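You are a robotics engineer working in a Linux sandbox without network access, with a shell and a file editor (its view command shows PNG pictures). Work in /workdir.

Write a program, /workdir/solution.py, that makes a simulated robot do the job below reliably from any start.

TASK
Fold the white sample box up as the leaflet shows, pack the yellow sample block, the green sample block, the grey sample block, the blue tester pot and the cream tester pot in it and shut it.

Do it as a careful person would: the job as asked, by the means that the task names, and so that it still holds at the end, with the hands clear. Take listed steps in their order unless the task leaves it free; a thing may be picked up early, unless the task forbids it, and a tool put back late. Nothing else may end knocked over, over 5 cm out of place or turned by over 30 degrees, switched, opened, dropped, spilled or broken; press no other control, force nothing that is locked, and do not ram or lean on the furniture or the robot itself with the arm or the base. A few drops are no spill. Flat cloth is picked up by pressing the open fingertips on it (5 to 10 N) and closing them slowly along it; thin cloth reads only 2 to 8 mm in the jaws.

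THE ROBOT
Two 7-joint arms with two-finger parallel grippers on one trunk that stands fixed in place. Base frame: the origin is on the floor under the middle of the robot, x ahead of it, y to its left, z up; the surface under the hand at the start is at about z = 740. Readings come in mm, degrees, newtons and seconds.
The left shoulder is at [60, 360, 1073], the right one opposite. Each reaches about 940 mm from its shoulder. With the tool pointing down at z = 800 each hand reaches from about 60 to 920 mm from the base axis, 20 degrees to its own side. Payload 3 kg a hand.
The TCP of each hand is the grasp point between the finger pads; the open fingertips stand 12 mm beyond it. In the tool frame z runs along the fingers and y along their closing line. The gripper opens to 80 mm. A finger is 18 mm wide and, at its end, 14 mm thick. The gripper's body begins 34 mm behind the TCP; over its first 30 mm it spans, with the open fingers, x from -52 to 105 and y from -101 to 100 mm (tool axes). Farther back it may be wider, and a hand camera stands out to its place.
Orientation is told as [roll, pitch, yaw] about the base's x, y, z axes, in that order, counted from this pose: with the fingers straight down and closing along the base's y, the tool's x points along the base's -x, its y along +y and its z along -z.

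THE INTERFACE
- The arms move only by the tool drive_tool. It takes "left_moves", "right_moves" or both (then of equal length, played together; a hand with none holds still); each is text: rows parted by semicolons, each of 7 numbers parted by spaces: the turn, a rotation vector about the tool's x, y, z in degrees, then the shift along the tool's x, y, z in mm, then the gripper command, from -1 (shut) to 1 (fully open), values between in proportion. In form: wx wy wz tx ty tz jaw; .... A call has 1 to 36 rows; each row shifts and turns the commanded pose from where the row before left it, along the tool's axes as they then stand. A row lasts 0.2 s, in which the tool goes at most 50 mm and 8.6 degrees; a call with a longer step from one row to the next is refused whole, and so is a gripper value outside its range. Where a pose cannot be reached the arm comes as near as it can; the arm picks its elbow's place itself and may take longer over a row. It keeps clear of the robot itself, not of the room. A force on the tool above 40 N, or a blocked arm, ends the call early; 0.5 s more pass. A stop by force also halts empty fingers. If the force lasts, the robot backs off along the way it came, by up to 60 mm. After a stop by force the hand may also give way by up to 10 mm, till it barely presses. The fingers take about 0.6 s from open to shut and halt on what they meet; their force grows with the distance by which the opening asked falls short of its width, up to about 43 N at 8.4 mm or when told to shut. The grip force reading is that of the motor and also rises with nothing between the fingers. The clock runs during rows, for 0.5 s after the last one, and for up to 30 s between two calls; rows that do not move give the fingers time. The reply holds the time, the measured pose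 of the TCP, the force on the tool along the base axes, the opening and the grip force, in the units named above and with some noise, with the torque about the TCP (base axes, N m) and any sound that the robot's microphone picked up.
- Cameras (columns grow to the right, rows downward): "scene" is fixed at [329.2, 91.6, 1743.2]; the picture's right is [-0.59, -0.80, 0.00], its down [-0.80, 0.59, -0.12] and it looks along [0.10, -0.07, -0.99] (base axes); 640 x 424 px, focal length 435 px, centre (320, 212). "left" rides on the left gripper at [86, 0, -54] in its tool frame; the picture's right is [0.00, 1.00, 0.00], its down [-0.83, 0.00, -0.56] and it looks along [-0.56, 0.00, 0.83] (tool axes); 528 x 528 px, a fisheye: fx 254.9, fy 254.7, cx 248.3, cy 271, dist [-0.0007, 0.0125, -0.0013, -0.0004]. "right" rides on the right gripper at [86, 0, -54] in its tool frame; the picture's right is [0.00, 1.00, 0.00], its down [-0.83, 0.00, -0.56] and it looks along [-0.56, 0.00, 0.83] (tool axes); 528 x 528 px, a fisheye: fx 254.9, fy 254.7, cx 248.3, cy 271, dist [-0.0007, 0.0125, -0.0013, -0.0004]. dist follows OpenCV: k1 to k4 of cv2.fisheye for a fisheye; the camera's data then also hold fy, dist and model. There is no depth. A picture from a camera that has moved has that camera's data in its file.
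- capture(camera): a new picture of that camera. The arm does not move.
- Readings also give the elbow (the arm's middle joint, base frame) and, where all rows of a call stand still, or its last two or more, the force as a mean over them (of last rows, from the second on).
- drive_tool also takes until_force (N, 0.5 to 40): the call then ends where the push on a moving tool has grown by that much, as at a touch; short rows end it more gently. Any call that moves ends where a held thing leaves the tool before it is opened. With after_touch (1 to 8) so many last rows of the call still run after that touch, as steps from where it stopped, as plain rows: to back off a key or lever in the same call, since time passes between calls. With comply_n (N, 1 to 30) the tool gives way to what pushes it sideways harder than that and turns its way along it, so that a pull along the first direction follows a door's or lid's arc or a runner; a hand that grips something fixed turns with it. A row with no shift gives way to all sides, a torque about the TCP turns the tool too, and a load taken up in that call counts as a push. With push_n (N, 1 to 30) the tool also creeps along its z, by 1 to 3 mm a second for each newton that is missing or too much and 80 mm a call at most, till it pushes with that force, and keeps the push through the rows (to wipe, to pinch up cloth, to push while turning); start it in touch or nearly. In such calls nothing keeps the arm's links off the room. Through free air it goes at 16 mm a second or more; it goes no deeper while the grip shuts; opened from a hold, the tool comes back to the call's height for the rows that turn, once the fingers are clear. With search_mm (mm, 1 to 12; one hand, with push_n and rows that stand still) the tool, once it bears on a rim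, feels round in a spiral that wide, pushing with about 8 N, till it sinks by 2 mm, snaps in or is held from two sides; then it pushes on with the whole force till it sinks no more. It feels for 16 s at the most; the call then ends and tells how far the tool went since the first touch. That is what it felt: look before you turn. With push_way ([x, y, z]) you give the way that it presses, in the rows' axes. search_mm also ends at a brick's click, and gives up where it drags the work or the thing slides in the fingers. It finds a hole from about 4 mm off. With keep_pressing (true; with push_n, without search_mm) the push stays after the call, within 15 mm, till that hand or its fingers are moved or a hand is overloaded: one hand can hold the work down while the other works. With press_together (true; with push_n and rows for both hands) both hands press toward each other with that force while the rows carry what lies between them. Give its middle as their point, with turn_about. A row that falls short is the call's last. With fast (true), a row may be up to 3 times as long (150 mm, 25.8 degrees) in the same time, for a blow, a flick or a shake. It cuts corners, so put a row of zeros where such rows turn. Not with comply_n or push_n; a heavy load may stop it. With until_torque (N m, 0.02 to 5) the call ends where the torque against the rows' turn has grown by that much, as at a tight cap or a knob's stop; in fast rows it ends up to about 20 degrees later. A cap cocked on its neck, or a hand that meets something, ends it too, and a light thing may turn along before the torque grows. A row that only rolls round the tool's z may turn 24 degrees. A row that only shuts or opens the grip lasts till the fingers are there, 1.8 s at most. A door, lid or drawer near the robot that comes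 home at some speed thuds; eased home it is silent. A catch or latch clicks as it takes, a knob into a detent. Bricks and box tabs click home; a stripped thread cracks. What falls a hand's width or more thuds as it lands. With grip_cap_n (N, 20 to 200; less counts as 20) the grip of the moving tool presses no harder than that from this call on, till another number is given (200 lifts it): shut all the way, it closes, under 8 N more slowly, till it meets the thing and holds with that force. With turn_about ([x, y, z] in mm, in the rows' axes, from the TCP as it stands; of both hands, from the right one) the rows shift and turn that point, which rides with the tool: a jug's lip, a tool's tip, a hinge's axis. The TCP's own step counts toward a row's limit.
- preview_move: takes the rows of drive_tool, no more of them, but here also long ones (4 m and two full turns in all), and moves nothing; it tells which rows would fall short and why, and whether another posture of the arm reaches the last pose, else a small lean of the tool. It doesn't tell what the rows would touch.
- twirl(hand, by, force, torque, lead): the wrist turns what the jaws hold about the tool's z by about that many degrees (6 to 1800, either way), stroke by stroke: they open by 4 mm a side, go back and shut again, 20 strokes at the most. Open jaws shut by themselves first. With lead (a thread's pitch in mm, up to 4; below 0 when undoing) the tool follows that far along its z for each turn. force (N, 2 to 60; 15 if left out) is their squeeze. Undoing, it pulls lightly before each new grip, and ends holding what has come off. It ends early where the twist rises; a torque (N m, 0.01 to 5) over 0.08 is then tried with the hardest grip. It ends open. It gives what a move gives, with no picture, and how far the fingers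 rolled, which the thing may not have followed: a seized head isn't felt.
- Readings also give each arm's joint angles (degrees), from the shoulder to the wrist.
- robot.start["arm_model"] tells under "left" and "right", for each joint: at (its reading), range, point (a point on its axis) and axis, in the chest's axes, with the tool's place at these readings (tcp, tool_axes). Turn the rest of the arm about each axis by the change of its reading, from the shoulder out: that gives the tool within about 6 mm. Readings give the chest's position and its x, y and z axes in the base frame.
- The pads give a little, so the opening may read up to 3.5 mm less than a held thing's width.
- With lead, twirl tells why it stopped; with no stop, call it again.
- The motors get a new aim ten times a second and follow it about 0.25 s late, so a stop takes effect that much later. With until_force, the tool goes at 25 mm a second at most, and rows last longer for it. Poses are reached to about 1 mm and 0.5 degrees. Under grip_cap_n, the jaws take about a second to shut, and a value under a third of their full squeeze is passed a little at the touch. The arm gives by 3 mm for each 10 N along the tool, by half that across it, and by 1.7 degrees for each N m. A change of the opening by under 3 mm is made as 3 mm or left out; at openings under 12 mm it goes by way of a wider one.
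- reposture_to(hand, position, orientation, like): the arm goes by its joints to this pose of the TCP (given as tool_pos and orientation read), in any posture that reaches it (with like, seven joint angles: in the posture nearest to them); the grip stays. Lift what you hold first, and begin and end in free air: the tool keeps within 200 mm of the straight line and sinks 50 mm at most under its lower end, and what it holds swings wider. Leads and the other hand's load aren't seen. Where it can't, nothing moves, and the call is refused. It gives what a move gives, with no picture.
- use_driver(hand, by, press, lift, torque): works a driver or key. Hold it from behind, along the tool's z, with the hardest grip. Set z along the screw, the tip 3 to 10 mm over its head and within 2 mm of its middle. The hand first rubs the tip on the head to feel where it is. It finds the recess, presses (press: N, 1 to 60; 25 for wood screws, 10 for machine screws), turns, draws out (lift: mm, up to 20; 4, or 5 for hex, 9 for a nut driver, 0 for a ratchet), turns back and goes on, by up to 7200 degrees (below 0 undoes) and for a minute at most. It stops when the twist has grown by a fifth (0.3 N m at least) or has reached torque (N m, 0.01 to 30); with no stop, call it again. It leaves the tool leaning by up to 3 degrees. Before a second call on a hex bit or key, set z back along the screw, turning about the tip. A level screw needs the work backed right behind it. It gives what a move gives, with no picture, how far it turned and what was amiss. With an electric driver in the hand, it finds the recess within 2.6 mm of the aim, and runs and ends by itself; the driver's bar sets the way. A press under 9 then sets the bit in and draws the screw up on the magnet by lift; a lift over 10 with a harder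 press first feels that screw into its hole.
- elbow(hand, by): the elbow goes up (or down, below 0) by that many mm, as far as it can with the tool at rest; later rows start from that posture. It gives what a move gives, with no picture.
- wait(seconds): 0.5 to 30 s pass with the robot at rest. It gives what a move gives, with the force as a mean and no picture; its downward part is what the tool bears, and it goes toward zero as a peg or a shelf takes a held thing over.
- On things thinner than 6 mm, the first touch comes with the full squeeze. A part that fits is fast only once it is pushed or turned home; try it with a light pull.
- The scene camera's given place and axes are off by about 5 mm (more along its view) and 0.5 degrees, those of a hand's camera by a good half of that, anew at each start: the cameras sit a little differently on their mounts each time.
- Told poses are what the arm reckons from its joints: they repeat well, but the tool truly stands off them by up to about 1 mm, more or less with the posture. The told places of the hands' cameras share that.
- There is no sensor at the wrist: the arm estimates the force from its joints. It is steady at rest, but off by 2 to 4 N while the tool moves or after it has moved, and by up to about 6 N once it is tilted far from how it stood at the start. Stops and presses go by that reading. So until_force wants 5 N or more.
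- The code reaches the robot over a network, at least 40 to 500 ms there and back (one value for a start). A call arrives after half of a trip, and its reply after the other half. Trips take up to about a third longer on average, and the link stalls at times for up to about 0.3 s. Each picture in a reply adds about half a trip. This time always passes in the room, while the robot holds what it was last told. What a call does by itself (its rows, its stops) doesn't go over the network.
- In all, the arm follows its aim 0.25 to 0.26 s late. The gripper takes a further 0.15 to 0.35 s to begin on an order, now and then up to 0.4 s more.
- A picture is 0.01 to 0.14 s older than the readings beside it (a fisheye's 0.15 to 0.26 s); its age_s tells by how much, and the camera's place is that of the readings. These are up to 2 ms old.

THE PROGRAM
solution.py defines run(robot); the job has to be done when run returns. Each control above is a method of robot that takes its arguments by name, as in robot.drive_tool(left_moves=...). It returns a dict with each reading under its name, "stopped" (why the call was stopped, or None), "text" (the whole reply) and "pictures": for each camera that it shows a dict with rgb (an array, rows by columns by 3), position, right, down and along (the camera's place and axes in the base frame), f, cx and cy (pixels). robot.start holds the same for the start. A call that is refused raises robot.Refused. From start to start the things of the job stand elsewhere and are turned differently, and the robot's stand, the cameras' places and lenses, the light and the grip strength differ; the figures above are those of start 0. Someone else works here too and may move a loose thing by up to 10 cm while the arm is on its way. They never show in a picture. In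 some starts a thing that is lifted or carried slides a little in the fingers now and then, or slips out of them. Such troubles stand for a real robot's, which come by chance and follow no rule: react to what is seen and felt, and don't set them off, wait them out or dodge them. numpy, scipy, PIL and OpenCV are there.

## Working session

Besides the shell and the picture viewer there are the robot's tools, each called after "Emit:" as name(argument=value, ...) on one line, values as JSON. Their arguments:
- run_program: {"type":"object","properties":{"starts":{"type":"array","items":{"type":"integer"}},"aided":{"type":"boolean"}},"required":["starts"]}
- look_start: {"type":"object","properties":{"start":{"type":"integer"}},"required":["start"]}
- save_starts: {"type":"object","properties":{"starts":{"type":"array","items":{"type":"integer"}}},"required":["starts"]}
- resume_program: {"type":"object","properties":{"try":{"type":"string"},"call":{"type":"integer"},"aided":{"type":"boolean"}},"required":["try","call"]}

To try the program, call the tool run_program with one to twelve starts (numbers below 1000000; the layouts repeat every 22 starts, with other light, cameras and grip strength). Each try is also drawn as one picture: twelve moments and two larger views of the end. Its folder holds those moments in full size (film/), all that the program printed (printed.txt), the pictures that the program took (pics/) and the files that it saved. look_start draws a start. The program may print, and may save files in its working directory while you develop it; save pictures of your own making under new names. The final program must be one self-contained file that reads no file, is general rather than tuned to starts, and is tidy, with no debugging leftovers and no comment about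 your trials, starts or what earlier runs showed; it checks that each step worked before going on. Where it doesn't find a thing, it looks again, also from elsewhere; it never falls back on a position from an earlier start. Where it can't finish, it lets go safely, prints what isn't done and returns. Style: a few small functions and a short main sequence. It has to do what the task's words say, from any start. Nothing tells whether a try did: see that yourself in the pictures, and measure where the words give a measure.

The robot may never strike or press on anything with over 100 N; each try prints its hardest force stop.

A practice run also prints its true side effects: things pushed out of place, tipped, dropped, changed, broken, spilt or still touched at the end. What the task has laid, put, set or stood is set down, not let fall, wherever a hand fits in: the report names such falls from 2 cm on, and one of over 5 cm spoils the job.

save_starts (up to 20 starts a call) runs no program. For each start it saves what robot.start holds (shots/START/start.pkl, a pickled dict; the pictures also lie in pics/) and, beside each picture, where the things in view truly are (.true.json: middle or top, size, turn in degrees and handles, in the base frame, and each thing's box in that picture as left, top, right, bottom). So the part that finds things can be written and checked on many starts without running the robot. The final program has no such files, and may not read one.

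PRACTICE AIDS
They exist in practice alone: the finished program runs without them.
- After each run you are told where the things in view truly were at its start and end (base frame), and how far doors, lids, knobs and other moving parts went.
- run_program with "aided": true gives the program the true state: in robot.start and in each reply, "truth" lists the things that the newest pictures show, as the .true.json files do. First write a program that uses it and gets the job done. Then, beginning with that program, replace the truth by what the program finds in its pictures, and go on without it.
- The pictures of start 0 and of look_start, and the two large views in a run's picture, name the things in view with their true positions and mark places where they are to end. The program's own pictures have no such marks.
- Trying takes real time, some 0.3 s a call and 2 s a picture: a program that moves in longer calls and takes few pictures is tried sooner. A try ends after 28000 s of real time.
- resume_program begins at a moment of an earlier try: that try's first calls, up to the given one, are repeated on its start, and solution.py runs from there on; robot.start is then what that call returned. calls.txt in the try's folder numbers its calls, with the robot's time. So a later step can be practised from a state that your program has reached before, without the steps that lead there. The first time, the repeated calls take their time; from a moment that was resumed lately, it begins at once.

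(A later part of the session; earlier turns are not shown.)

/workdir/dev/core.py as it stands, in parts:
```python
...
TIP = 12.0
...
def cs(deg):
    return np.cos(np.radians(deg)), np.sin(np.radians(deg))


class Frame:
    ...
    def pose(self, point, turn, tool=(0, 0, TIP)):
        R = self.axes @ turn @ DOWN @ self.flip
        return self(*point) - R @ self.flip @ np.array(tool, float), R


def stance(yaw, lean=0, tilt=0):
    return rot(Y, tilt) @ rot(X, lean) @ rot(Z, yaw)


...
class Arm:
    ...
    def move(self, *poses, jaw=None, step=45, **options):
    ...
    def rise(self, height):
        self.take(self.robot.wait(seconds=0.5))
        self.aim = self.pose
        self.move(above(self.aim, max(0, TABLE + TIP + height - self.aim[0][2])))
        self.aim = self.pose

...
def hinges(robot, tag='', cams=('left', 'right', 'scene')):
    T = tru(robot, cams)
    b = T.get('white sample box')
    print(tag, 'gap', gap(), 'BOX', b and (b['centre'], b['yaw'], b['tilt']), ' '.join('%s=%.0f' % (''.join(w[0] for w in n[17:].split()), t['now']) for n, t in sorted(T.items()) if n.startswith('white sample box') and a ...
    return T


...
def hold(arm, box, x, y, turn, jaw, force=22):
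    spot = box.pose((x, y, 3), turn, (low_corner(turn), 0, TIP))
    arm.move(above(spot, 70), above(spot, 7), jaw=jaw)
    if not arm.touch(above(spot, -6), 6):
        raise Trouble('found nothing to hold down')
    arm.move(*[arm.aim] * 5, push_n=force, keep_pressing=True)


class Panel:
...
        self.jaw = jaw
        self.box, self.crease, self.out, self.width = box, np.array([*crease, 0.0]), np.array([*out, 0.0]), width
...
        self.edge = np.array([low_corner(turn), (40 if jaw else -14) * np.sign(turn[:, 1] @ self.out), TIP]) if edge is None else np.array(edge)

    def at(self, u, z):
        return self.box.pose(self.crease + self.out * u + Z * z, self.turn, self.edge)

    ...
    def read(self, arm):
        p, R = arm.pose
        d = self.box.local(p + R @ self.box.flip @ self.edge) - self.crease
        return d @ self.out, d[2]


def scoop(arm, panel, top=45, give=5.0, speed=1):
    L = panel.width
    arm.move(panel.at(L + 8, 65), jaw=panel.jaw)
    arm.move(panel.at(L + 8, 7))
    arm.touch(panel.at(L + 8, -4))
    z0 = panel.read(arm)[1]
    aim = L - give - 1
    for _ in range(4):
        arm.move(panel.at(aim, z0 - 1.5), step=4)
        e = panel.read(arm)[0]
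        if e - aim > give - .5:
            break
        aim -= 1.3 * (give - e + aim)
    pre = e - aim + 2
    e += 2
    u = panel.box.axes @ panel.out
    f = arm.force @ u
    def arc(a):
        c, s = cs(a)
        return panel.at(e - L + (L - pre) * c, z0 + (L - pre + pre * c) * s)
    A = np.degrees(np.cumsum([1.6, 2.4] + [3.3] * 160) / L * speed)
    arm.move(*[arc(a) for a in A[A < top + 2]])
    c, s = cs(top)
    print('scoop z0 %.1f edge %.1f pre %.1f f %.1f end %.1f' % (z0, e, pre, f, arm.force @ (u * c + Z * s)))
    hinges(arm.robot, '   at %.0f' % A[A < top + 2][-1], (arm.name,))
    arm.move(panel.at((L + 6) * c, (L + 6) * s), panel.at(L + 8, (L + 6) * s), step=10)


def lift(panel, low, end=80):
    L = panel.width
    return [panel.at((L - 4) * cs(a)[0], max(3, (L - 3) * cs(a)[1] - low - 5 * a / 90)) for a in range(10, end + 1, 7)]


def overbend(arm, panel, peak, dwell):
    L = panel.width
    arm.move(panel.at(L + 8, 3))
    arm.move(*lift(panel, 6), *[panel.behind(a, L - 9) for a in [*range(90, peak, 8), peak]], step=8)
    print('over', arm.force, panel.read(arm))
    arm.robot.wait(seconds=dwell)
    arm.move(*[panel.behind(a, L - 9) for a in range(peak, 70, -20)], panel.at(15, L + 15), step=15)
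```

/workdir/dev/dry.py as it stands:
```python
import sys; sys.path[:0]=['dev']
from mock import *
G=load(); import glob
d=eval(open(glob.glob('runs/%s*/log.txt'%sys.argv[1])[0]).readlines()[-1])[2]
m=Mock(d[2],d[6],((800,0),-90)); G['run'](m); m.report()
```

Emit:
resume_program(try="033_start4", call=212, aided=true)

```text
start 4: the program crashed; ended at 668 s after 118 calls; force stops 1, the hardest at 40 N; side effects: sample box lid is still touched; picture: runs/036_start4/film.png
truly, at the start (base frame, mm): white sample box middle [427.0, 6.0, 742.0], turned -2.0 degrees; yellow sample block middle [610.0, 242.0, 749.0], turned 153.0 degrees; white sample box inside top [427.0, 8.0, 743.0], turned -2.0 degrees; green sample block middle [634.0, 125.0, 749.0], turned -52.0 degrees; grey sample block middle [612.0, -97.0, 749.0], turned 76.0 degrees; blue tester pot middle [544.0, -192.0, 749.0], turned -110.0 degrees; cream tester pot middle [615.0, -207.0, 749.0], turned 18.0 degrees; white sample box right lid wing middle [531.0, 210.0, 741.0], turned to 0.0 degrees (shut 90.0, open 0.0); white sample box lid middle [435.0, 211.0, 741.0], turned to 0.1 degrees (shut 90.0, open 0.0); white sample box right back ear middle [536.0, 106.0, 742.0], turned to -0.0 degrees (shut 90.0, open 0.0); white sample box lid flap middle [440.0, 306.0, 741.0], turned to -0.0 degrees (shut 90.0, open 0.0); white sample box back wall middle [431.0, 111.0, 742.0], turned to -0.1 degrees (shut 90.0, open 0.0); white sample box left lid wing middle [341.0, 218.0, 741.0], turned to 0.0 degrees (shut 90.0, open 0.0); white sample box left back ear middle [326.0, 115.0, 742.0], turned to -0.0 degrees (shut 90.0, open 0.0); white sample box right side middle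 [532.0, 1.0, 742.0], turned to -0.0 degrees (shut 90.0, open 0.0); white sample box right front ear middle [527.0, -106.0, 742.0], turned to 0.0 degrees (shut 90.0, open 0.0)
truly, at the end (base frame, mm): white sample box middle [428.0, -110.0, 794.0], turned 0.0 degrees; yellow sample block middle [612.0, 334.0, 749.0], turned -180.0 degrees; green sample block middle [634.0, 125.0, 749.0], turned -52.0 degrees; grey sample block middle [612.0, -97.0, 749.0], turned 76.0 degrees; blue tester pot middle [544.0, -192.0, 749.0], turned -110.0 degrees; cream tester pot middle [615.0, -207.0, 749.0], turned 18.0 degrees; white sample box back wall middle [427.0, -24.0, 741.0], turned to 40.2 degrees (shut 90.0, open 0.0); white sample box left lid wing middle [332.0, 78.0, 742.0], turned to 0.4 degrees (shut 90.0, open 0.0); white sample box lid middle [427.0, 76.0, 741.0], turned to 0.0 degrees (shut 90.0, open 0.0); white sample box left back ear middle [372.0, -34.0, 761.0], turned to 85.7 degrees (shut 90.0, open 0.0); white sample box right back ear middle [483.0, -33.0, 761.0], turned to 85.2 degrees (shut 90.0, open 0.0); white sample box right lid wing middle [522.0, 79.0, 742.0], turned to 0.1 degrees (shut 90.0, open 0.0); white sample box lid flap middle [426.0, 171.0, 742.0], turned to 0.1 degrees (shut 90.0, open 0.0); white sample box left side middle [346.0, -96.0, 812.0], turned to 88.6 degrees (shut 90.0, open 0.0); white sample box right side middle [510.0, -94.0, 812.0], turned to 88.6 degrees (shut 90.0, open 0.0); white sample box front wall middle [428.0, -158.0, 865.0], turned to 89.5 degrees (shut 90.0, open 0.0)
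truly, parts that move: white sample box right lid wing turns from 90 (shut) to 0 (open) degrees: 0 at the start, 0 to 13.1 on the way, 0.1 at the end; white sample box lid turns from 90 (shut) to 0 (open) degrees: 0.1 at the start, -0 to 0.1 on the way, 0 at the end; white sample box right back ear turns from 90 (shut) to 0 (open) degrees: -0 at the start, -0 to 85.2 on the way, 85.2 at the end; white sample box lid flap turns from 90 (shut) to 0 (open) degrees: -0 at the start, -0 to 0.1 on the way, 0.1 at the end; white sample box back wall turns from 90 (shut) to 0 (open) degrees: -0.1 at the start, -0.1 to 40.4 on the way, 40.2 at the end; white sample box left lid wing turns from 90 (shut) to 0 (open) degrees: 0 at the start, 0 to 11 on the way, 0.4 at the end; white sample box left back ear turns from 90 (shut) to 0 (open) degrees: -0 at the start, -0 to 85.7 on the way, 85.7 at the end; white sample box right side turns from 90 (shut) to 0 (open) degrees: -0 at the start, -0 to 88.6 on the way, 88.6 at the end
0 | 1.8 | 80 | 4.5 | 3 | z0 0.4 e 39.2 pre 4.2 f 14>12 fz -6 z1 7.1 ang 10 slip -0.3 | z0 0.7 e 38.9 pre 3.9 f 12>6 fz -4 z1 6.7 ang 8 slip 0.5
0 | 1.8 | 80 | 4.5 | 1.2 | z0 0.7 e 39.3 pre 4.3 f 12>10 fz -4 z1 8.8 ang 13 slip -0.3 | z0 0.7 e 38.9 pre 3.9 f 9>-2 fz -2 z1 9.4 ang 0 slip 8.5
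-4 | 1.8 | 80 | 4.5 | 3 | z0 0.5 e 39.6 pre 4.6 f 14>10 fz -5 z1 7.8 ang 11 slip -0.1 | z0 0.5 e 38.1 pre 4.5 f 14>6 fz -2 z1 6.6 ang 9 slip 0.2
-4 | 1.8 | 80 | 4.5 | 1.2 | z0 0.2 e 39.8 pre 4.8 f 13>10 fz -4 z1 9.8 ang 13 slip 0.9 | z0 0.7 e 38.3 pre 4.6 f 11>11 fz -4 z1 7.9 ang 11 slip 0.3
-12 | 1.8 | 80 | 4.5 | 1.2 | z0 0.4 e 40.0 pre 5.0 f 13>10 fz -3 z1 8.8 ang 12 slip 0.5 | z0 0.5 e 38.3 pre 4.4 f 11>6 fz -3 z1 7.9 ang 10 slip 0.5
0 | 1.8 | 80 | 3 | 1.2 | z0 0.6 e 40.6 pre 2.9 f 9>10 fz -5 z1 8.5 ang 11 slip 0.5 | z0 0.5 e 37.7 pre 3.0 f 9>5 fz -2 z1 7.4 ang 10 slip 0.3
0 | 1.8 | 80 | 6.5 | 1.2 | z0 0.5 e 38.9 pre 5.9 f 15>11 fz -3 z1 8.9 ang 13 slip 0.1 | z0 0.4 e 36.4 pre 6.2 f 17>14 fz -2 z1 7.9 ang 11 slip 0.2
  >> stopped in row 3 (left hand): the force on the tool passed its limit at 40 N (the readings are from after the stop); the commanded pose is now the mea
HELD 72 [([-29.3, 38.8, 54.7, 154.7, -89.3, 30.9, 17.5], [298.0, 415.9, 1289.1]), ([-18.3, 60.9, 60.0, 123.2, -77.6, 50.7, 2.0], [364.1, -385.0, 1191.0])] [290.5 119.4 753. ]
Traceback (most recent call last):
  File "solution.py", line 283, in run
    print(lean, wedge, jaw, give, speed, *[trial(K, Panel(B, (s * 77, 250), (s, 0), 38, stance(-90, lean), wedge, jaw), give, speed, zz) for s in (1, -1)], sep=' | ')
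                                           ~~~~~^^^^^^^^^^^^^^^^^^^^^^^^^^^^^^^^^^^^^^^^^^^^^^^^^^^^^^^^^^^^^^^^^^^^^^^^^^^^^^^^^^^^^^^^
  File "solution.py", line 256, in trial
    arm.move(panel.at(L + 7, 50), jaw=panel.jaw); arm.move(panel.at(L + 7, 5)); arm.move(panel.at(L + 7, zz), step=2)
                                                                                ~~~~~~~~^^^^^^^^^^^^^^^^^^^^^^^^^^^^^
  File "solution.py", line 94, in move
    raise Trouble(f'the {self.name} arm was held up')
<run_path>.Trouble: the left arm was held up
```

```bash
cd /workdir
python3 - <<'E'
s=open('/workdir/dev/core.py').read()
a=s.index("def scoop("); b=s.index("def lift(")
s=s[:a]+'''def scoop(arm, panel, top=45, give=5.5, more=2.5):
    L = panel.width
    arm.move(panel.at(L + 7, 60), jaw=panel.jaw)
    arm.move(panel.at(L + 7, 5))
    arm.move(panel.at(L + 7, -1), step=2)
    aim = L + 1.5 - give
    for _ in range(4):
        arm.move(panel.at(aim, -1), step=3)
        e, z0 = panel.read(arm)
        if abs(e - aim - give) < .7:
            break
        aim -= 1.1 * (give - e + aim)
    pre = e - aim
    u = panel.box.axes @ panel.out
    f = arm.force @ u
    def arc(a):
        c, s = cs(a)
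        p = pre + more * np.interp(a, (0, 10, 22, 40), (0, 1, 1, -1))
        return panel.at(e - L + (L - p) * c, -1 + (L - p + p * c) * s)
    arm.move(*map(arc, np.arange(0, 20, 85 / L)))
    hinges(arm.robot, 'scoop z0 %.1f edge %.1f pre %.1f f %.1f > %s' % (z0, e, pre, f, arm.force), (arm.name,))
    arm.move(*map(arc, np.arange(20, top + 2, 170 / L)))
    c, s = cs(top)
    hinges(arm.robot, '   end %.1f' % (arm.force @ (u * c + Z * s)), (arm.name,))
    arm.move(panel.at((L + 6) * c, (L + 6) * s), panel.at(L + 8, (L + 6) * s), step=10)


'''+s[b:]
s=s.replace("(40 if jaw else -14)","(40 if jaw == 80 else -14 - jaw / 2)")
open('/workdir/dev/core.py','w').write(s)
E
sed -i 's/, give=4)/)/; s/stance(0), 0, 0)/stance(0), -3, 14)/; s/stance(-90, -8), 0, 0,/stance(-90, -8), 0, 14,/; s/stance(90), 72, 25/stance(90), 80, 28/; s/hold(F, B, 0, 148/hold(F, B, 0, 146/' dev/t22.py; cat > dev/t22.py <<'E'
def run(robot, B=Frame(425.5, -130.5, 0)):
    F, K = Arm(robot, 'right'), Arm(robot, 'left')
    hold(F, B, 0, 147, stance(90), 80, 28)
    for s in (1, -1):
        K.move(B.pose((s * 80, 280, 70), stance(-90)))
        scoop(K, Panel(B, (s * 77, 246), (s, 0), 38, stance(-90, -6)))
        overbend(K, Panel(B, (s * 77, 256), (s, 0), 38, stance(-90, -15)), 168, 15)
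        K.move(B.pose((s * 40, 280, 70), stance(-90, -15)))
        hinges(robot, 'wing', ('left',))
    K.move(B.pose((0, 345, 70), stance(-90)))
    scoop(K, Panel(B, (0, 281.3), (0, 1), 39, stance(0), -3, 14))
    overbend(K, Panel(B, (0, 281.3), (0, 1), 39, stance(-90, -8), 0, 14, (-9, 0, TIP)), 168, 15)
    K.move(B.pose((0, 400, 150), stance(-90)))
    F.rise(80)
    hinges(robot, 'end')
E
./mk t22;  python3 dev/dry.py 033 | grep -vE '\| ey[lr] -[0-9]+ ;$'
```

```text
(no output)
```

Emit:
resume_program(try="033_start4", call=212, aided=true)

```text
start 4: the program ran to its end; ended at 640 s after 57 calls; force stops 0; side effects: none; picture: runs/037_start4/film.png
truly, at the start (base frame, mm): white sample box middle [427.0, 6.0, 742.0], turned -2.0 degrees; yellow sample block middle [610.0, 242.0, 749.0], turned 153.0 degrees; white sample box inside top [427.0, 8.0, 743.0], turned -2.0 degrees; green sample block middle [634.0, 125.0, 749.0], turned -52.0 degrees; grey sample block middle [612.0, -97.0, 749.0], turned 76.0 degrees; blue tester pot middle [544.0, -192.0, 749.0], turned -110.0 degrees; cream tester pot middle [615.0, -207.0, 749.0], turned 18.0 degrees; white sample box right lid wing middle [531.0, 210.0, 741.0], turned to 0.0 degrees (shut 90.0, open 0.0); white sample box lid middle [435.0, 211.0, 741.0], turned to 0.1 degrees (shut 90.0, open 0.0); white sample box right back ear middle [536.0, 106.0, 742.0], turned to -0.0 degrees (shut 90.0, open 0.0); white sample box lid flap middle [440.0, 306.0, 741.0], turned to -0.0 degrees (shut 90.0, open 0.0); white sample box back wall middle [431.0, 111.0, 742.0], turned to -0.1 degrees (shut 90.0, open 0.0); white sample box left lid wing middle [341.0, 218.0, 741.0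], turned to 0.0 degrees (shut 90.0, open 0.0); white sample box left back ear middle [326.0, 115.0, 742.0], turned to -0.0 degrees (shut 90.0, open 0.0); white sample box right side middle [532.0, 1.0, 742.0], turned to -0.0 degrees (shut 90.0, open 0.0); white sample box right front ear middle [527.0, -106.0, 742.0], turned to 0.0 degrees (shut 90.0, open 0.0)
truly, at the end (base frame, mm): white sample box middle [427.0, -112.0, 794.0], turned 0.0 degrees; yellow sample block middle [612.0, 334.0, 749.0], turned -180.0 degrees; white sample box inside top [427.0, -109.0, 794.0], turned 0.0 degrees; green sample block middle [634.0, 125.0, 749.0], turned -52.0 degrees; grey sample block middle [612.0, -97.0, 749.0], turned 76.0 degrees; cream tester pot middle [615.0, -207.0, 749.0], turned 18.0 degrees; white sample box back wall middle [427.0, -26.0, 742.0], turned to 40.3 degrees (shut 90.0, open 0.0); white sample box left back ear middle [372.0, -34.0, 761.0], turned to 85.7 degrees (shut 90.0, open 0.0); white sample box lid middle [428.0, 74.0, 742.0], turned to -0.1 degrees (shut 90.0, open 0.0); white sample box right back ear middle [483.0, -35.0, 761.0], turned to 85.2 degrees (shut 90.0, open 0.0); white sample box left lid wing middle [333.0, 78.0, 742.0], turned to 0.1 degrees (shut 90.0, open 0.0); white sample box right lid wing middle [523.0, 77.0, 742.0], turned to 2.0 degrees (shut 90.0, open 0.0); white sample box left side middle [345.0, -96.0, 812.0], turned to 88.6 degrees (shut 90.0, open 0.0); white sample box right side middle [509.0, -97.0, 812.0], turned to 88.6 degrees (shut 90.0, open 0.0); white sample box lid flap middle [429.0, 148.0, 760.0], turned to 99.2 degrees (shut 90.0, open 0.0); orange scrap tray middle [540.0, 480.0, 752.0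], turned -90.0 degrees
truly, parts that move: white sample box right lid wing turns from 90 (shut) to 0 (open) degrees: 0 at the start, 0 to 15.1 on the way, 2 at the end; white sample box lid turns from 90 (shut) to 0 (open) degrees: 0.1 at the start, -0.1 to 0.1 on the way, -0.1 at the end; white sample box right back ear turns from 90 (shut) to 0 (open) degrees: -0 at the start, -0 to 85.2 on the way, 85.2 at the end; white sample box lid flap turns from 90 (shut) to 0 (open) degrees: -0 at the start, -0 to 165.1 on the way, 99.2 at the end; white sample box back wall turns from 90 (shut) to 0 (open) degrees: -0.1 at the start, -0.1 to 40.4 on the way, 40.3 at the end; white sample box left lid wing turns from 90 (shut) to 0 (open) degrees: 0 at the start, 0 to 13.8 on the way, 0.1 at the end; white sample box left back ear turns from 90 (shut) to 0 (open) degrees: -0 at the start, -0 to 85.7 on the way, 85.7 at the end; white sample box right side turns from 90 (shut) to 0 (open) degrees: -0 at the start, -0 to 88.6 on the way, 88.6 at the end
scoop z0 0.7 edge 39.2 pre 5.2 f 15.7 > [17.3  0.7 -5.3] gap 39 BOX ([427.0, -111.0, 794.0], 1.0, 40) bw=40 fw=90 lbe=86 ls=89 rbe=85 rlw=15 rs=89
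   end -0.5 gap 32 BOX ([427.0, -111.0, 794.0], 1.0, 40) bw=40 fw=90 lbe=86 ls=89 rbe=85 rlw=2 rs=89
over [ 1.9 -2.9 -1.1] (np.float64(-28.134011205353204), np.float64(9.453337562626075))
wing gap 80 BOX ([427.0, -111.0, 794.0], 1.0, 40) bw=40 fw=90 lbe=86 ls=89 rbe=85 rlw=2 rs=89
scoop z0 0.6 edge 38.0 pre 5.1 f 13.9 > [-12.    3.4  -1.6] gap 38 BOX ([427.0, -111.0, 794.0], 0.0, 40) bw=40 fw=90 lbe=86 llw=14 ls=89 rbe=85 rlw=2 rs=89
   end 0.3 gap 34 BOX ([427.0, -111.0, 794.0], -1.0, 40) bw=40 fw=90 lbe=86 ls=89 rbe=85 rlw=2 rs=89
over [ 1.4 -1.1 -1.2] (np.float64(-27.711439416702774), np.float64(9.838404735110771))
wing gap 81 BOX ([427.0, -111.0, 794.0], 0.0, 40) bw=40 fw=90 lbe=86 ls=89 rbe=85 rlw=2 rs=89
scoop z0 0.1 edge 39.0 pre 5.2 f 9.4 > [ 0.2 12.4 -0.8] gap 78 BOX ([427.0, -111.0, 794.0], 0.0, 40) bw=40 fw=90 lbe=86 ls=89 lf=16 rbe=85 rlw=2 rs=89
   end 5.7 gap 73 BOX ([427.0, -111.0, 794.0], 0.0, 40) bw=40 fw=90 lbe=86 ls=89 lf=44 rbe=85 rlw=2 rs=89
over [ 2.  -1.1  3.4] (np.float64(-28.438003875228276), np.float64(10.62491442578414))
end gap 160 BOX ([427.0, -112.0, 794.0], 0.0, 40) bw=40 lbe=86 ls=89 lf=99 rbe=85 rlw=2 rs=89
```

```bash
cd /workdir
cat > dev/t22.py <<'E'
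def run(robot, B=Frame(425.5, -130.5, 0)):
    F, K = Arm(robot, 'right'), Arm(robot, 'left')
    hold(F, B, 0, 147, stance(90), 80, 28)
    for s in (1, -1):
        K.move(B.pose((s * 120, 280, 70), stance(-90)), jaw=0)
        scoop(K, Panel(B, (s * 77, 240), (s, 0), 38, stance(-90, -8), -3, 0), give=4.5, more=1.5)
        overbend(K, Panel(B, (s * 77, 256), (s, 0), 38, stance(-90, -15), 0, 0), 168, 15)
        K.move(B.pose((s * 60, 280, 70), stance(-90, -15)))
        hinges(robot, 'wing', ('left',))
    K.move(B.pose((0, 345, 70), stance(-90)))
    scoop(K, Panel(B, (0, 281.3), (0, 1), 39, stance(0), -3, 0), give=4.5, more=1.5)
    overbend(K, Panel(B, (0, 281.3), (0, 1), 39, stance(-90, -8), 0, 0, (-9, 0, TIP)), 172, 25)
    K.move(B.pose((0, 400, 150), stance(-90)))
    F.rise(80)
    hinges(robot, 'end')
E
./mk t22;  python3 dev/dry.py 033 | grep -vE '\| ey[lr] -[0-9]+ ;$'
```

```text
(no output)
```

Emit:
resume_program(try="033_start4", call=212, aided=true)

```text
start 4: the program crashed; ended at 600 s after 40 calls; force stops 0; side effects: sample box lid is still touched; sample box left dust is still touched; picture: runs/038_start4/film.png
truly, at the start (base frame, mm): white sample box middle [427.0, 6.0, 742.0], turned -2.0 degrees; yellow sample block middle [610.0, 242.0, 749.0], turned 153.0 degrees; white sample box inside top [427.0, 8.0, 743.0], turned -2.0 degrees; green sample block middle [634.0, 125.0, 749.0], turned -52.0 degrees; grey sample block middle [612.0, -97.0, 749.0], turned 76.0 degrees; blue tester pot middle [544.0, -192.0, 749.0], turned -110.0 degrees; cream tester pot middle [615.0, -207.0, 749.0], turned 18.0 degrees; white sample box right lid wing middle [531.0, 210.0, 741.0], turned to 0.0 degrees (shut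 90.0, open 0.0); white sample box lid middle [435.0, 211.0, 741.0], turned to 0.1 degrees (shut 90.0, open 0.0); white sample box right back ear middle [536.0, 106.0, 742.0], turned to -0.0 degrees (shut 90.0, open 0.0); white sample box lid flap middle [440.0, 306.0, 741.0], turned to -0.0 degrees (shut 90.0, open 0.0); white sample box back wall middle [431.0, 111.0, 742.0], turned to -0.1 degrees (shut 90.0, open 0.0); white sample box left lid wing middle [341.0, 218.0, 741.0], turned to 0.0 degrees (shut 90.0, open 0.0); white sample box left back ear middle [326.0, 115.0, 742.0], turned to -0.0 degrees (shut 90.0, open 0.0); white sample box right side middle [532.0, 1.0, 742.0], turned to -0.0 degrees (shut 90.0, open 0.0); white sample box right front ear middle [527.0, -106.0, 742.0], turned to 0.0 degrees (shut 90.0, open 0.0)
truly, at the end (base frame, mm): white sample box middle [427.0, -111.0, 794.0], turned 0.0 degrees; green sample block middle [634.0, 125.0, 749.0], turned -52.0 degrees; grey sample block middle [612.0, -97.0, 749.0], turned 76.0 degrees; blue tester pot middle [544.0, -192.0, 749.0], turned -110.0 degrees; cream tester pot middle [615.0, -207.0, 749.0], turned 18.0 degrees; white sample box back wall middle [427.0, -25.0, 741.0], turned to 40.3 degrees (shut 90.0, open 0.0); white sample box lid middle [427.0, 75.0, 741.0], turned to 0.1 degrees (shut 90.0, open 0.0); white sample box right back ear middle [483.0, -34.0, 761.0], turned to 85.2 degrees (shut 90.0, open 0.0); white sample box left back ear middle [371.0, -34.0, 761.0], turned to 85.7 degrees (shut 90.0, open 0.0); white sample box lid flap middle [428.0, 170.0, 742.0], turned to 0.1 degrees (shut 90.0, open 0.0); white sample box left lid wing middle [367.0, 78.0, 750.0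], turned to 152.9 degrees (shut 90.0, open 0.0); white sample box right lid wing middle [504.0, 78.0, 760.0], turned to 90.7 degrees (shut 90.0, open 0.0); white sample box right side middle [509.0, -96.0, 812.0], turned to 88.6 degrees (shut 90.0, open 0.0); white sample box left side middle [345.0, -95.0, 812.0], turned to 88.6 degrees (shut 90.0, open 0.0); white sample box front wall middle [427.0, -158.0, 865.0], turned to 89.5 degrees (shut 90.0, open 0.0); orange scrap tray middle [540.0, 480.0, 752.0], turned -90.0 degrees
truly, parts that move: white sample box right lid wing turns from 90 (shut) to 0 (open) degrees: 0 at the start, 0 to 151.7 on the way, 90.7 at the end; white sample box lid turns from 90 (shut) to 0 (open) degrees: 0.1 at the start, -0 to 0.1 on the way, 0.1 at the end; white sample box right back ear turns from 90 (shut) to 0 (open) degrees: -0 at the start, -0 to 85.2 on the way, 85.2 at the end; white sample box lid flap turns from 90 (shut) to 0 (open) degrees: -0 at the start, -0 to 0.1 on the way, 0.1 at the end; white sample box back wall turns from 90 (shut) to 0 (open) degrees: -0.1 at the start, -0.1 to 40.4 on the way, 40.3 at the end; white sample box left lid wing turns from 90 (shut) to 0 (open) degrees: 0 at the start, 0 to 154.4 on the way, 152.9 at the end; white sample box left back ear turns from 90 (shut) to 0 (open) degrees: -0 at the start, -0 to 85.7 on the way, 85.7 at the end; white sample box right side turns from 90 (shut) to 0 (open) degrees: -0 at the start, -0 to 88.6 on the way, 88.6 at the end
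scoop z0 -0.1 edge 37.5 pre 4.3 f 13.5 > [12.9  1.8 -5.3] gap 61 BOX ([427.0, -111.0, 794.0], 1.0, 40) bw=40 fw=90 lbe=86 ls=89 rbe=85 rlw=16 rs=89
   end 5.7 gap 58 BOX ([427.0, -111.0, 794.0], 1.0, 40) bw=40 fw=90 lbe=86 ls=89 rbe=85 rlw=42 rs=89
over [ 4.6  1.1 13.7] (np.float64(-27.3804955167422), np.float64(15.169787851665433))
wing gap 85 BOX ([427.0, -111.0, 794.0], 1.0, 40) bw=40 fw=90 lbe=86 ls=89 rbe=85 rlw=149 rs=89
scoop z0 0.0 edge 38.5 pre 4.4 f 12.1 > [-7.3  4.  -3.8] gap 62 BOX ([427.0, -111.0, 794.0], 0.0, 40) bw=40 fw=90 lbe=86 llw=12 ls=89 rbe=85 rlw=91 rs=89
   end 3.4 gap 59 BOX ([427.0, -111.0, 794.0], 0.0, 40) bw=40 fw=90 lbe=86 llw=37 ls=89 rbe=85 rlw=91 rs=89
over [-0.5 -0.7 13.3] (np.float64(-29.372445628227467), np.float64(13.860289614666385))
wing gap 87 BOX ([427.0, -111.0, 794.0], 0.0, 40) bw=40 fw=90 lbe=86 llw=154 ls=89 rbe=85 rlw=91 rs=89
  >> left hand out of reach, approached as far as the arm can: row 6 (row 6: joint 6, 7 at its end (1 is at the shoulder); short by 2.0 mm and 6.0 degrees)
HELD 99 [([54.9, 32.4, -41.5, 127.0, -141.5, -32.6, 118.4], [231.9, 209.9, 1307.1]), ([-18.0, 61.0, 59.9, 122.8, -77.4, 50.5, 2.5], [364.2, -383.9, 1190.0])] [423.7 213.9 815.3]
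Traceback (most recent call last):
  File "solution.py", line 263, in run
    scoop(K, Panel(B, (0, 281.3), (0, 1), 39, stance(0), -3, 0), give=4.5, more=1.5)
    ~~~~~^^^^^^^^^^^^^^^^^^^^^^^^^^^^^^^^^^^^^^^^^^^^^^^^^^^^^^^^^^^^^^^^^^^^^^^^^^^
  File "solution.py", line 175, in scoop
    arm.move(panel.at(L + 7, 60), jaw=panel.jaw)
    ~~~~~~~~^^^^^^^^^^^^^^^^^^^^^^^^^^^^^^^^^^^^
  File "solution.py", line 94, in move
    raise Trouble(f'the {self.name} arm was held up')
<run_path>.Trouble: the left arm was held up
```

```bash
cd /workdir; ls; ls dev; ls runs | tail -5; cat mk; cat dev/core.py
```

```text
dev
mk
pics
runs
shots
solution.py
start0
truth.py
v
base.py
cal.py
cam.py
core.py
dry.py
fold.py
ik.py
kin.py
map.py
mock.py
off.py
q.py
t1.py
t10.py
t11.py
t12.py
t13.py
t14.py
t15.py
t16.py
t17.py
t18.py
t19.py
t2.py
t20.py
t21.py
t22.py
t23.py
t3.py
t3b.py
t4.py
t5.py
t6.py
t7.py
t8.py
t9.py
034_start4
035_start4
036_start4
037_start4
038_start4
cat dev/core.py dev/ik.py dev/$1.py > solution.py
import re
import numpy as np
import cv2
from scipy.spatial.transform import Rotation as Rot

np.set_printoptions(precision=1, suppress=True, linewidth=200)
X, Y, Z = np.eye(3)
DOWN = np.diag([-1.0, 1.0, -1.0])
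TABLE = 740.0
TIP = 12.0


class Trouble(Exception):
    pass


def rot(axis, deg):
    return Rot.from_rotvec(np.multiply.outer(np.radians(deg), axis)).as_matrix()


def cs(deg):
    return np.cos(np.radians(deg)), np.sin(np.radians(deg))


class Frame:
    def __init__(self, x, y, yaw, side=1):
        self.x, self.y, self.yaw, self.side = x, y, yaw, side
        self.flip = np.diag([1.0, side, 1.0])
        self.axes = rot(Z, yaw) @ self.flip

    def __call__(self, x, y, z=0):
        return np.array([self.x, self.y, TABLE]) + self.axes @ np.array([x, y, z], float)

    def local(self, point):
        return (np.asarray(point) - self(0, 0)) @ self.axes

    def pose(self, point, turn, tool=(0, 0, TIP)):
        R = self.axes @ turn @ DOWN @ self.flip
        return self(*point) - R @ self.flip @ np.array(tool, float), R


def stance(yaw, lean=0, tilt=0):
    return rot(Y, tilt) @ rot(X, lean) @ rot(Z, yaw)


def above(pose, by):
    return pose[0] + by * Z, pose[1]


class Arm:
    def __init__(self, robot, name):
        self.robot, self.name = robot, name
        self.take(robot.start)
        self.aim, self.jaw = self.pose, self.width

    def take(self, reply):
        read = lambda key: np.array(reply[f'{self.name}_{key}'], float)
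        self.pose = read('tool_pos'), Rot.from_euler('xyz', read('orientation'), degrees=True).as_matrix() @ DOWN
        self.force, self.width, self.joints = read('wrist_force'), float(read('gripper_width')), read('joint angles')
        LAST[0] = reply
        open('log.txt', 'a').write(repr((self.name, reply['time_s'], [list(reply[h + k]) for h in ('left', 'right') for k in ('_tool_pos', '_orientation', '_joint angles', '_wrist_force')])) + '\n')
        for l in reply['text'].split('\n'):
            if not l.startswith(('left_', 'right_', 'time_s', 'chest', 'left joints', 'right joints', 'stops so')) and 'as much as was asked' not in l and reply is not self.robot.start:
                print('  >>', l[:150])
        return reply

    def rows(self, poses, step):
        (p0, R0), rows = self.aim, []
        for p, R in poses:
            turn = Rot.from_matrix(R0.T @ R).as_rotvec(degrees=True)
            n = int(np.ceil(max(1, np.linalg.norm(p - p0) / step, np.linalg.norm(turn) / 8.4)))
            for k in range(n):
                shift = (R0 @ rot(turn, k / n)).T @ (p - p0) / n
                rows.append((' '.join('%.3f' % v for v in (*turn / n, *shift, min(1, self.jaw / 40 - 1))),
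                             (p0 + (p - p0) * (k + 1) / n, R0 @ rot(turn, (k + 1) / n))))
            p0, R0 = p, R
        return rows

    def move(self, *poses, jaw=None, step=45, **options):
        self.jaw = self.jaw if jaw is None else jaw
        while poses:
            rows = self.rows(poses, step)
            batch, poses = rows[:36], [pose for _, pose in rows[36:]]
            reply = self.take(self.robot.drive_tool(**{self.name + '_moves': ';'.join(r for r, _ in batch)}, **options))
            self.aim = batch[-1][1]
            if reply['stopped'] or 'out of reach' in reply['text']:
                self.aim = self.pose
                if 'left the tool' in reply['text']:
                    poses = [pose for _, pose in rows[int(re.search(r'in row (\d+)', reply['text'])[1]) - 1:]]
                elif reply['stopped'] and 'until_force' in options and 'its limit' not in reply['text']:
                    return True
                else:
                    print('HELD', gap(), [(LAST[0][h + '_joint angles'], LAST[0][h + '_elbow']) for h in ('left', 'right')], self.pose[0])
                    raise Trouble(f'the {self.name} arm was held up')
        return False

    def grip(self, jaw, **options):
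        self.move(*[self.aim] * 3, jaw=jaw, **options)

    def touch(self, pose, force=5):
        return self.move(pose, step=2, until_force=force)

    def rise(self, height):
        self.take(self.robot.wait(seconds=0.5))
        self.aim = self.pose
        self.move(above(self.aim, max(0, TABLE + TIP + height - self.aim[0][2])))
        self.aim = self.pose

    def settle(self, pose):
        p, R = pose
        turn = Rot.from_matrix(R @ DOWN).as_euler('xyz', degrees=True)
        yaw = turn[2] if self.name == 'right' else -turn[2]
        like = [*ELBOW_OUT, (70 - yaw + 225) % 360 - 225]
        self.take(self.robot.reposture_to(hand=self.name, position=p.tolist(), orientation=turn.tolist(), like=like))
        self.aim = self.pose


ELBOW_OUT = (-35, 65, 70, 120, -75, 55)
LAST = [None]


def gap():
    A, ra, na = spheres('left', np.array(LAST[0]['left_joint angles'])); Bq, rb, nb = spheres('right', np.array(LAST[0]['right_joint angles']))
    return round((np.linalg.norm(A[0][:, None] - Bq[0][None], axis=2) - ra[:, None] - rb[None]).min())


def tru(robot, cams=('left', 'right', 'scene')):
    T = {}
    for c in cams:
        T.update({t['name']: t for t in robot.capture(camera=c)['truth']})
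    return T or {'wing': {'now': 0}}


def hinges(robot, tag='', cams=('left', 'right', 'scene')):
    T = tru(robot, cams)
    b = T.get('white sample box')
    print(tag, 'gap', gap(), 'BOX', b and (b['centre'], b['yaw'], b['tilt']), ' '.join('%s=%.0f' % (''.join(w[0] for w in n[17:].split()), t['now']) for n, t in sorted(T.items()) if n.startswith('white sample box') and abs(t.get('now', 0)) > .5))
    return T


def low_corner(turn):
    return 9 * np.sign(round(turn[2, 0], 3))


def hold(arm, box, x, y, turn, jaw, force=22):
    spot = box.pose((x, y, 3), turn, (low_corner(turn), 0, TIP))
    arm.move(above(spot, 70), above(spot, 7), jaw=jaw)
    if not arm.touch(above(spot, -6), 6):
        raise Trouble('found nothing to hold down')
    arm.move(*[arm.aim] * 5, push_n=force, keep_pressing=True)


class Panel:
    def __init__(self, box, crease, out, width, turn, wedge=1.8, jaw=80, edge=None):
        self.jaw = jaw
        self.box, self.crease, self.out, self.width = box, np.array([*crease, 0.0]), np.array([*out, 0.0]), width
        self.turn = rot(np.cross(Z, self.out), wedge) @ turn
        self.edge = np.array([low_corner(turn), (40 if jaw == 80 else -14 - jaw / 2) * np.sign(turn[:, 1] @ self.out), TIP]) if edge is None else np.array(edge)

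    def at(self, u, z):
        return self.box.pose(self.crease + self.out * u + Z * z, self.turn, self.edge)

    def behind(self, angle, radius):
        c, s = cs(angle)
        return self.at(radius * c + 1.5 * s, 1.5 + radius * s - 1.5 * c)

    def read(self, arm):
        p, R = arm.pose
        d = self.box.local(p + R @ self.box.flip @ self.edge) - self.crease
        return d @ self.out, d[2]


def scoop(arm, panel, top=45, give=5.5, more=2.5):
    L = panel.width
    arm.move(panel.at(L + 7, 60), jaw=panel.jaw)
    arm.move(panel.at(L + 7, 5))
    arm.move(panel.at(L + 7, -1), step=2)
    aim = L + 1.5 - give
    for _ in range(4):
        arm.move(panel.at(aim, -1), step=3)
        e, z0 = panel.read(arm)
        if abs(e - aim - give) < .7:
            break
        aim -= 1.1 * (give - e + aim)
    pre = e - aim
    u = panel.box.axes @ panel.out
    f = arm.force @ u
    def arc(a):
        c, s = cs(a)
        p = pre + more * np.interp(a, (0, 10, 22, 40), (0, 1, 1, -1))
        return panel.at(e - L + (L - p) * c, -1 + (L - p + p * c) * s)
    arm.move(*map(arc, np.arange(0, 20, 85 / L)))
    hinges(arm.robot, 'scoop z0 %.1f edge %.1f pre %.1f f %.1f > %s' % (z0, e, pre, f, arm.force), (arm.name,))
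    arm.move(*map(arc, np.arange(20, top + 2, 170 / L)))
    c, s = cs(top)
    hinges(arm.robot, '   end %.1f' % (arm.force @ (u * c + Z * s)), (arm.name,))
    arm.move(panel.at((L + 6) * c, (L + 6) * s), panel.at(L + 8, (L + 6) * s), step=10)


def lift(panel, low, end=80):
    L = panel.width
    return [panel.at((L - 4) * cs(a)[0], max(3, (L - 3) * cs(a)[1] - low - 5 * a / 90)) for a in range(10, end + 1, 7)]


def overbend(arm, panel, peak, dwell):
    L = panel.width
    arm.move(panel.at(L + 8, 3))
    arm.move(*lift(panel, 6), *[panel.behind(a, L - 9) for a in [*range(90, peak, 8), peak]], step=8)
    print('over', arm.force, panel.read(arm))
    arm.robot.wait(seconds=dwell)
    arm.move(*[panel.behind(a, L - 9) for a in range(peak, 70, -20)], panel.at(15, L + 15), step=15)
```

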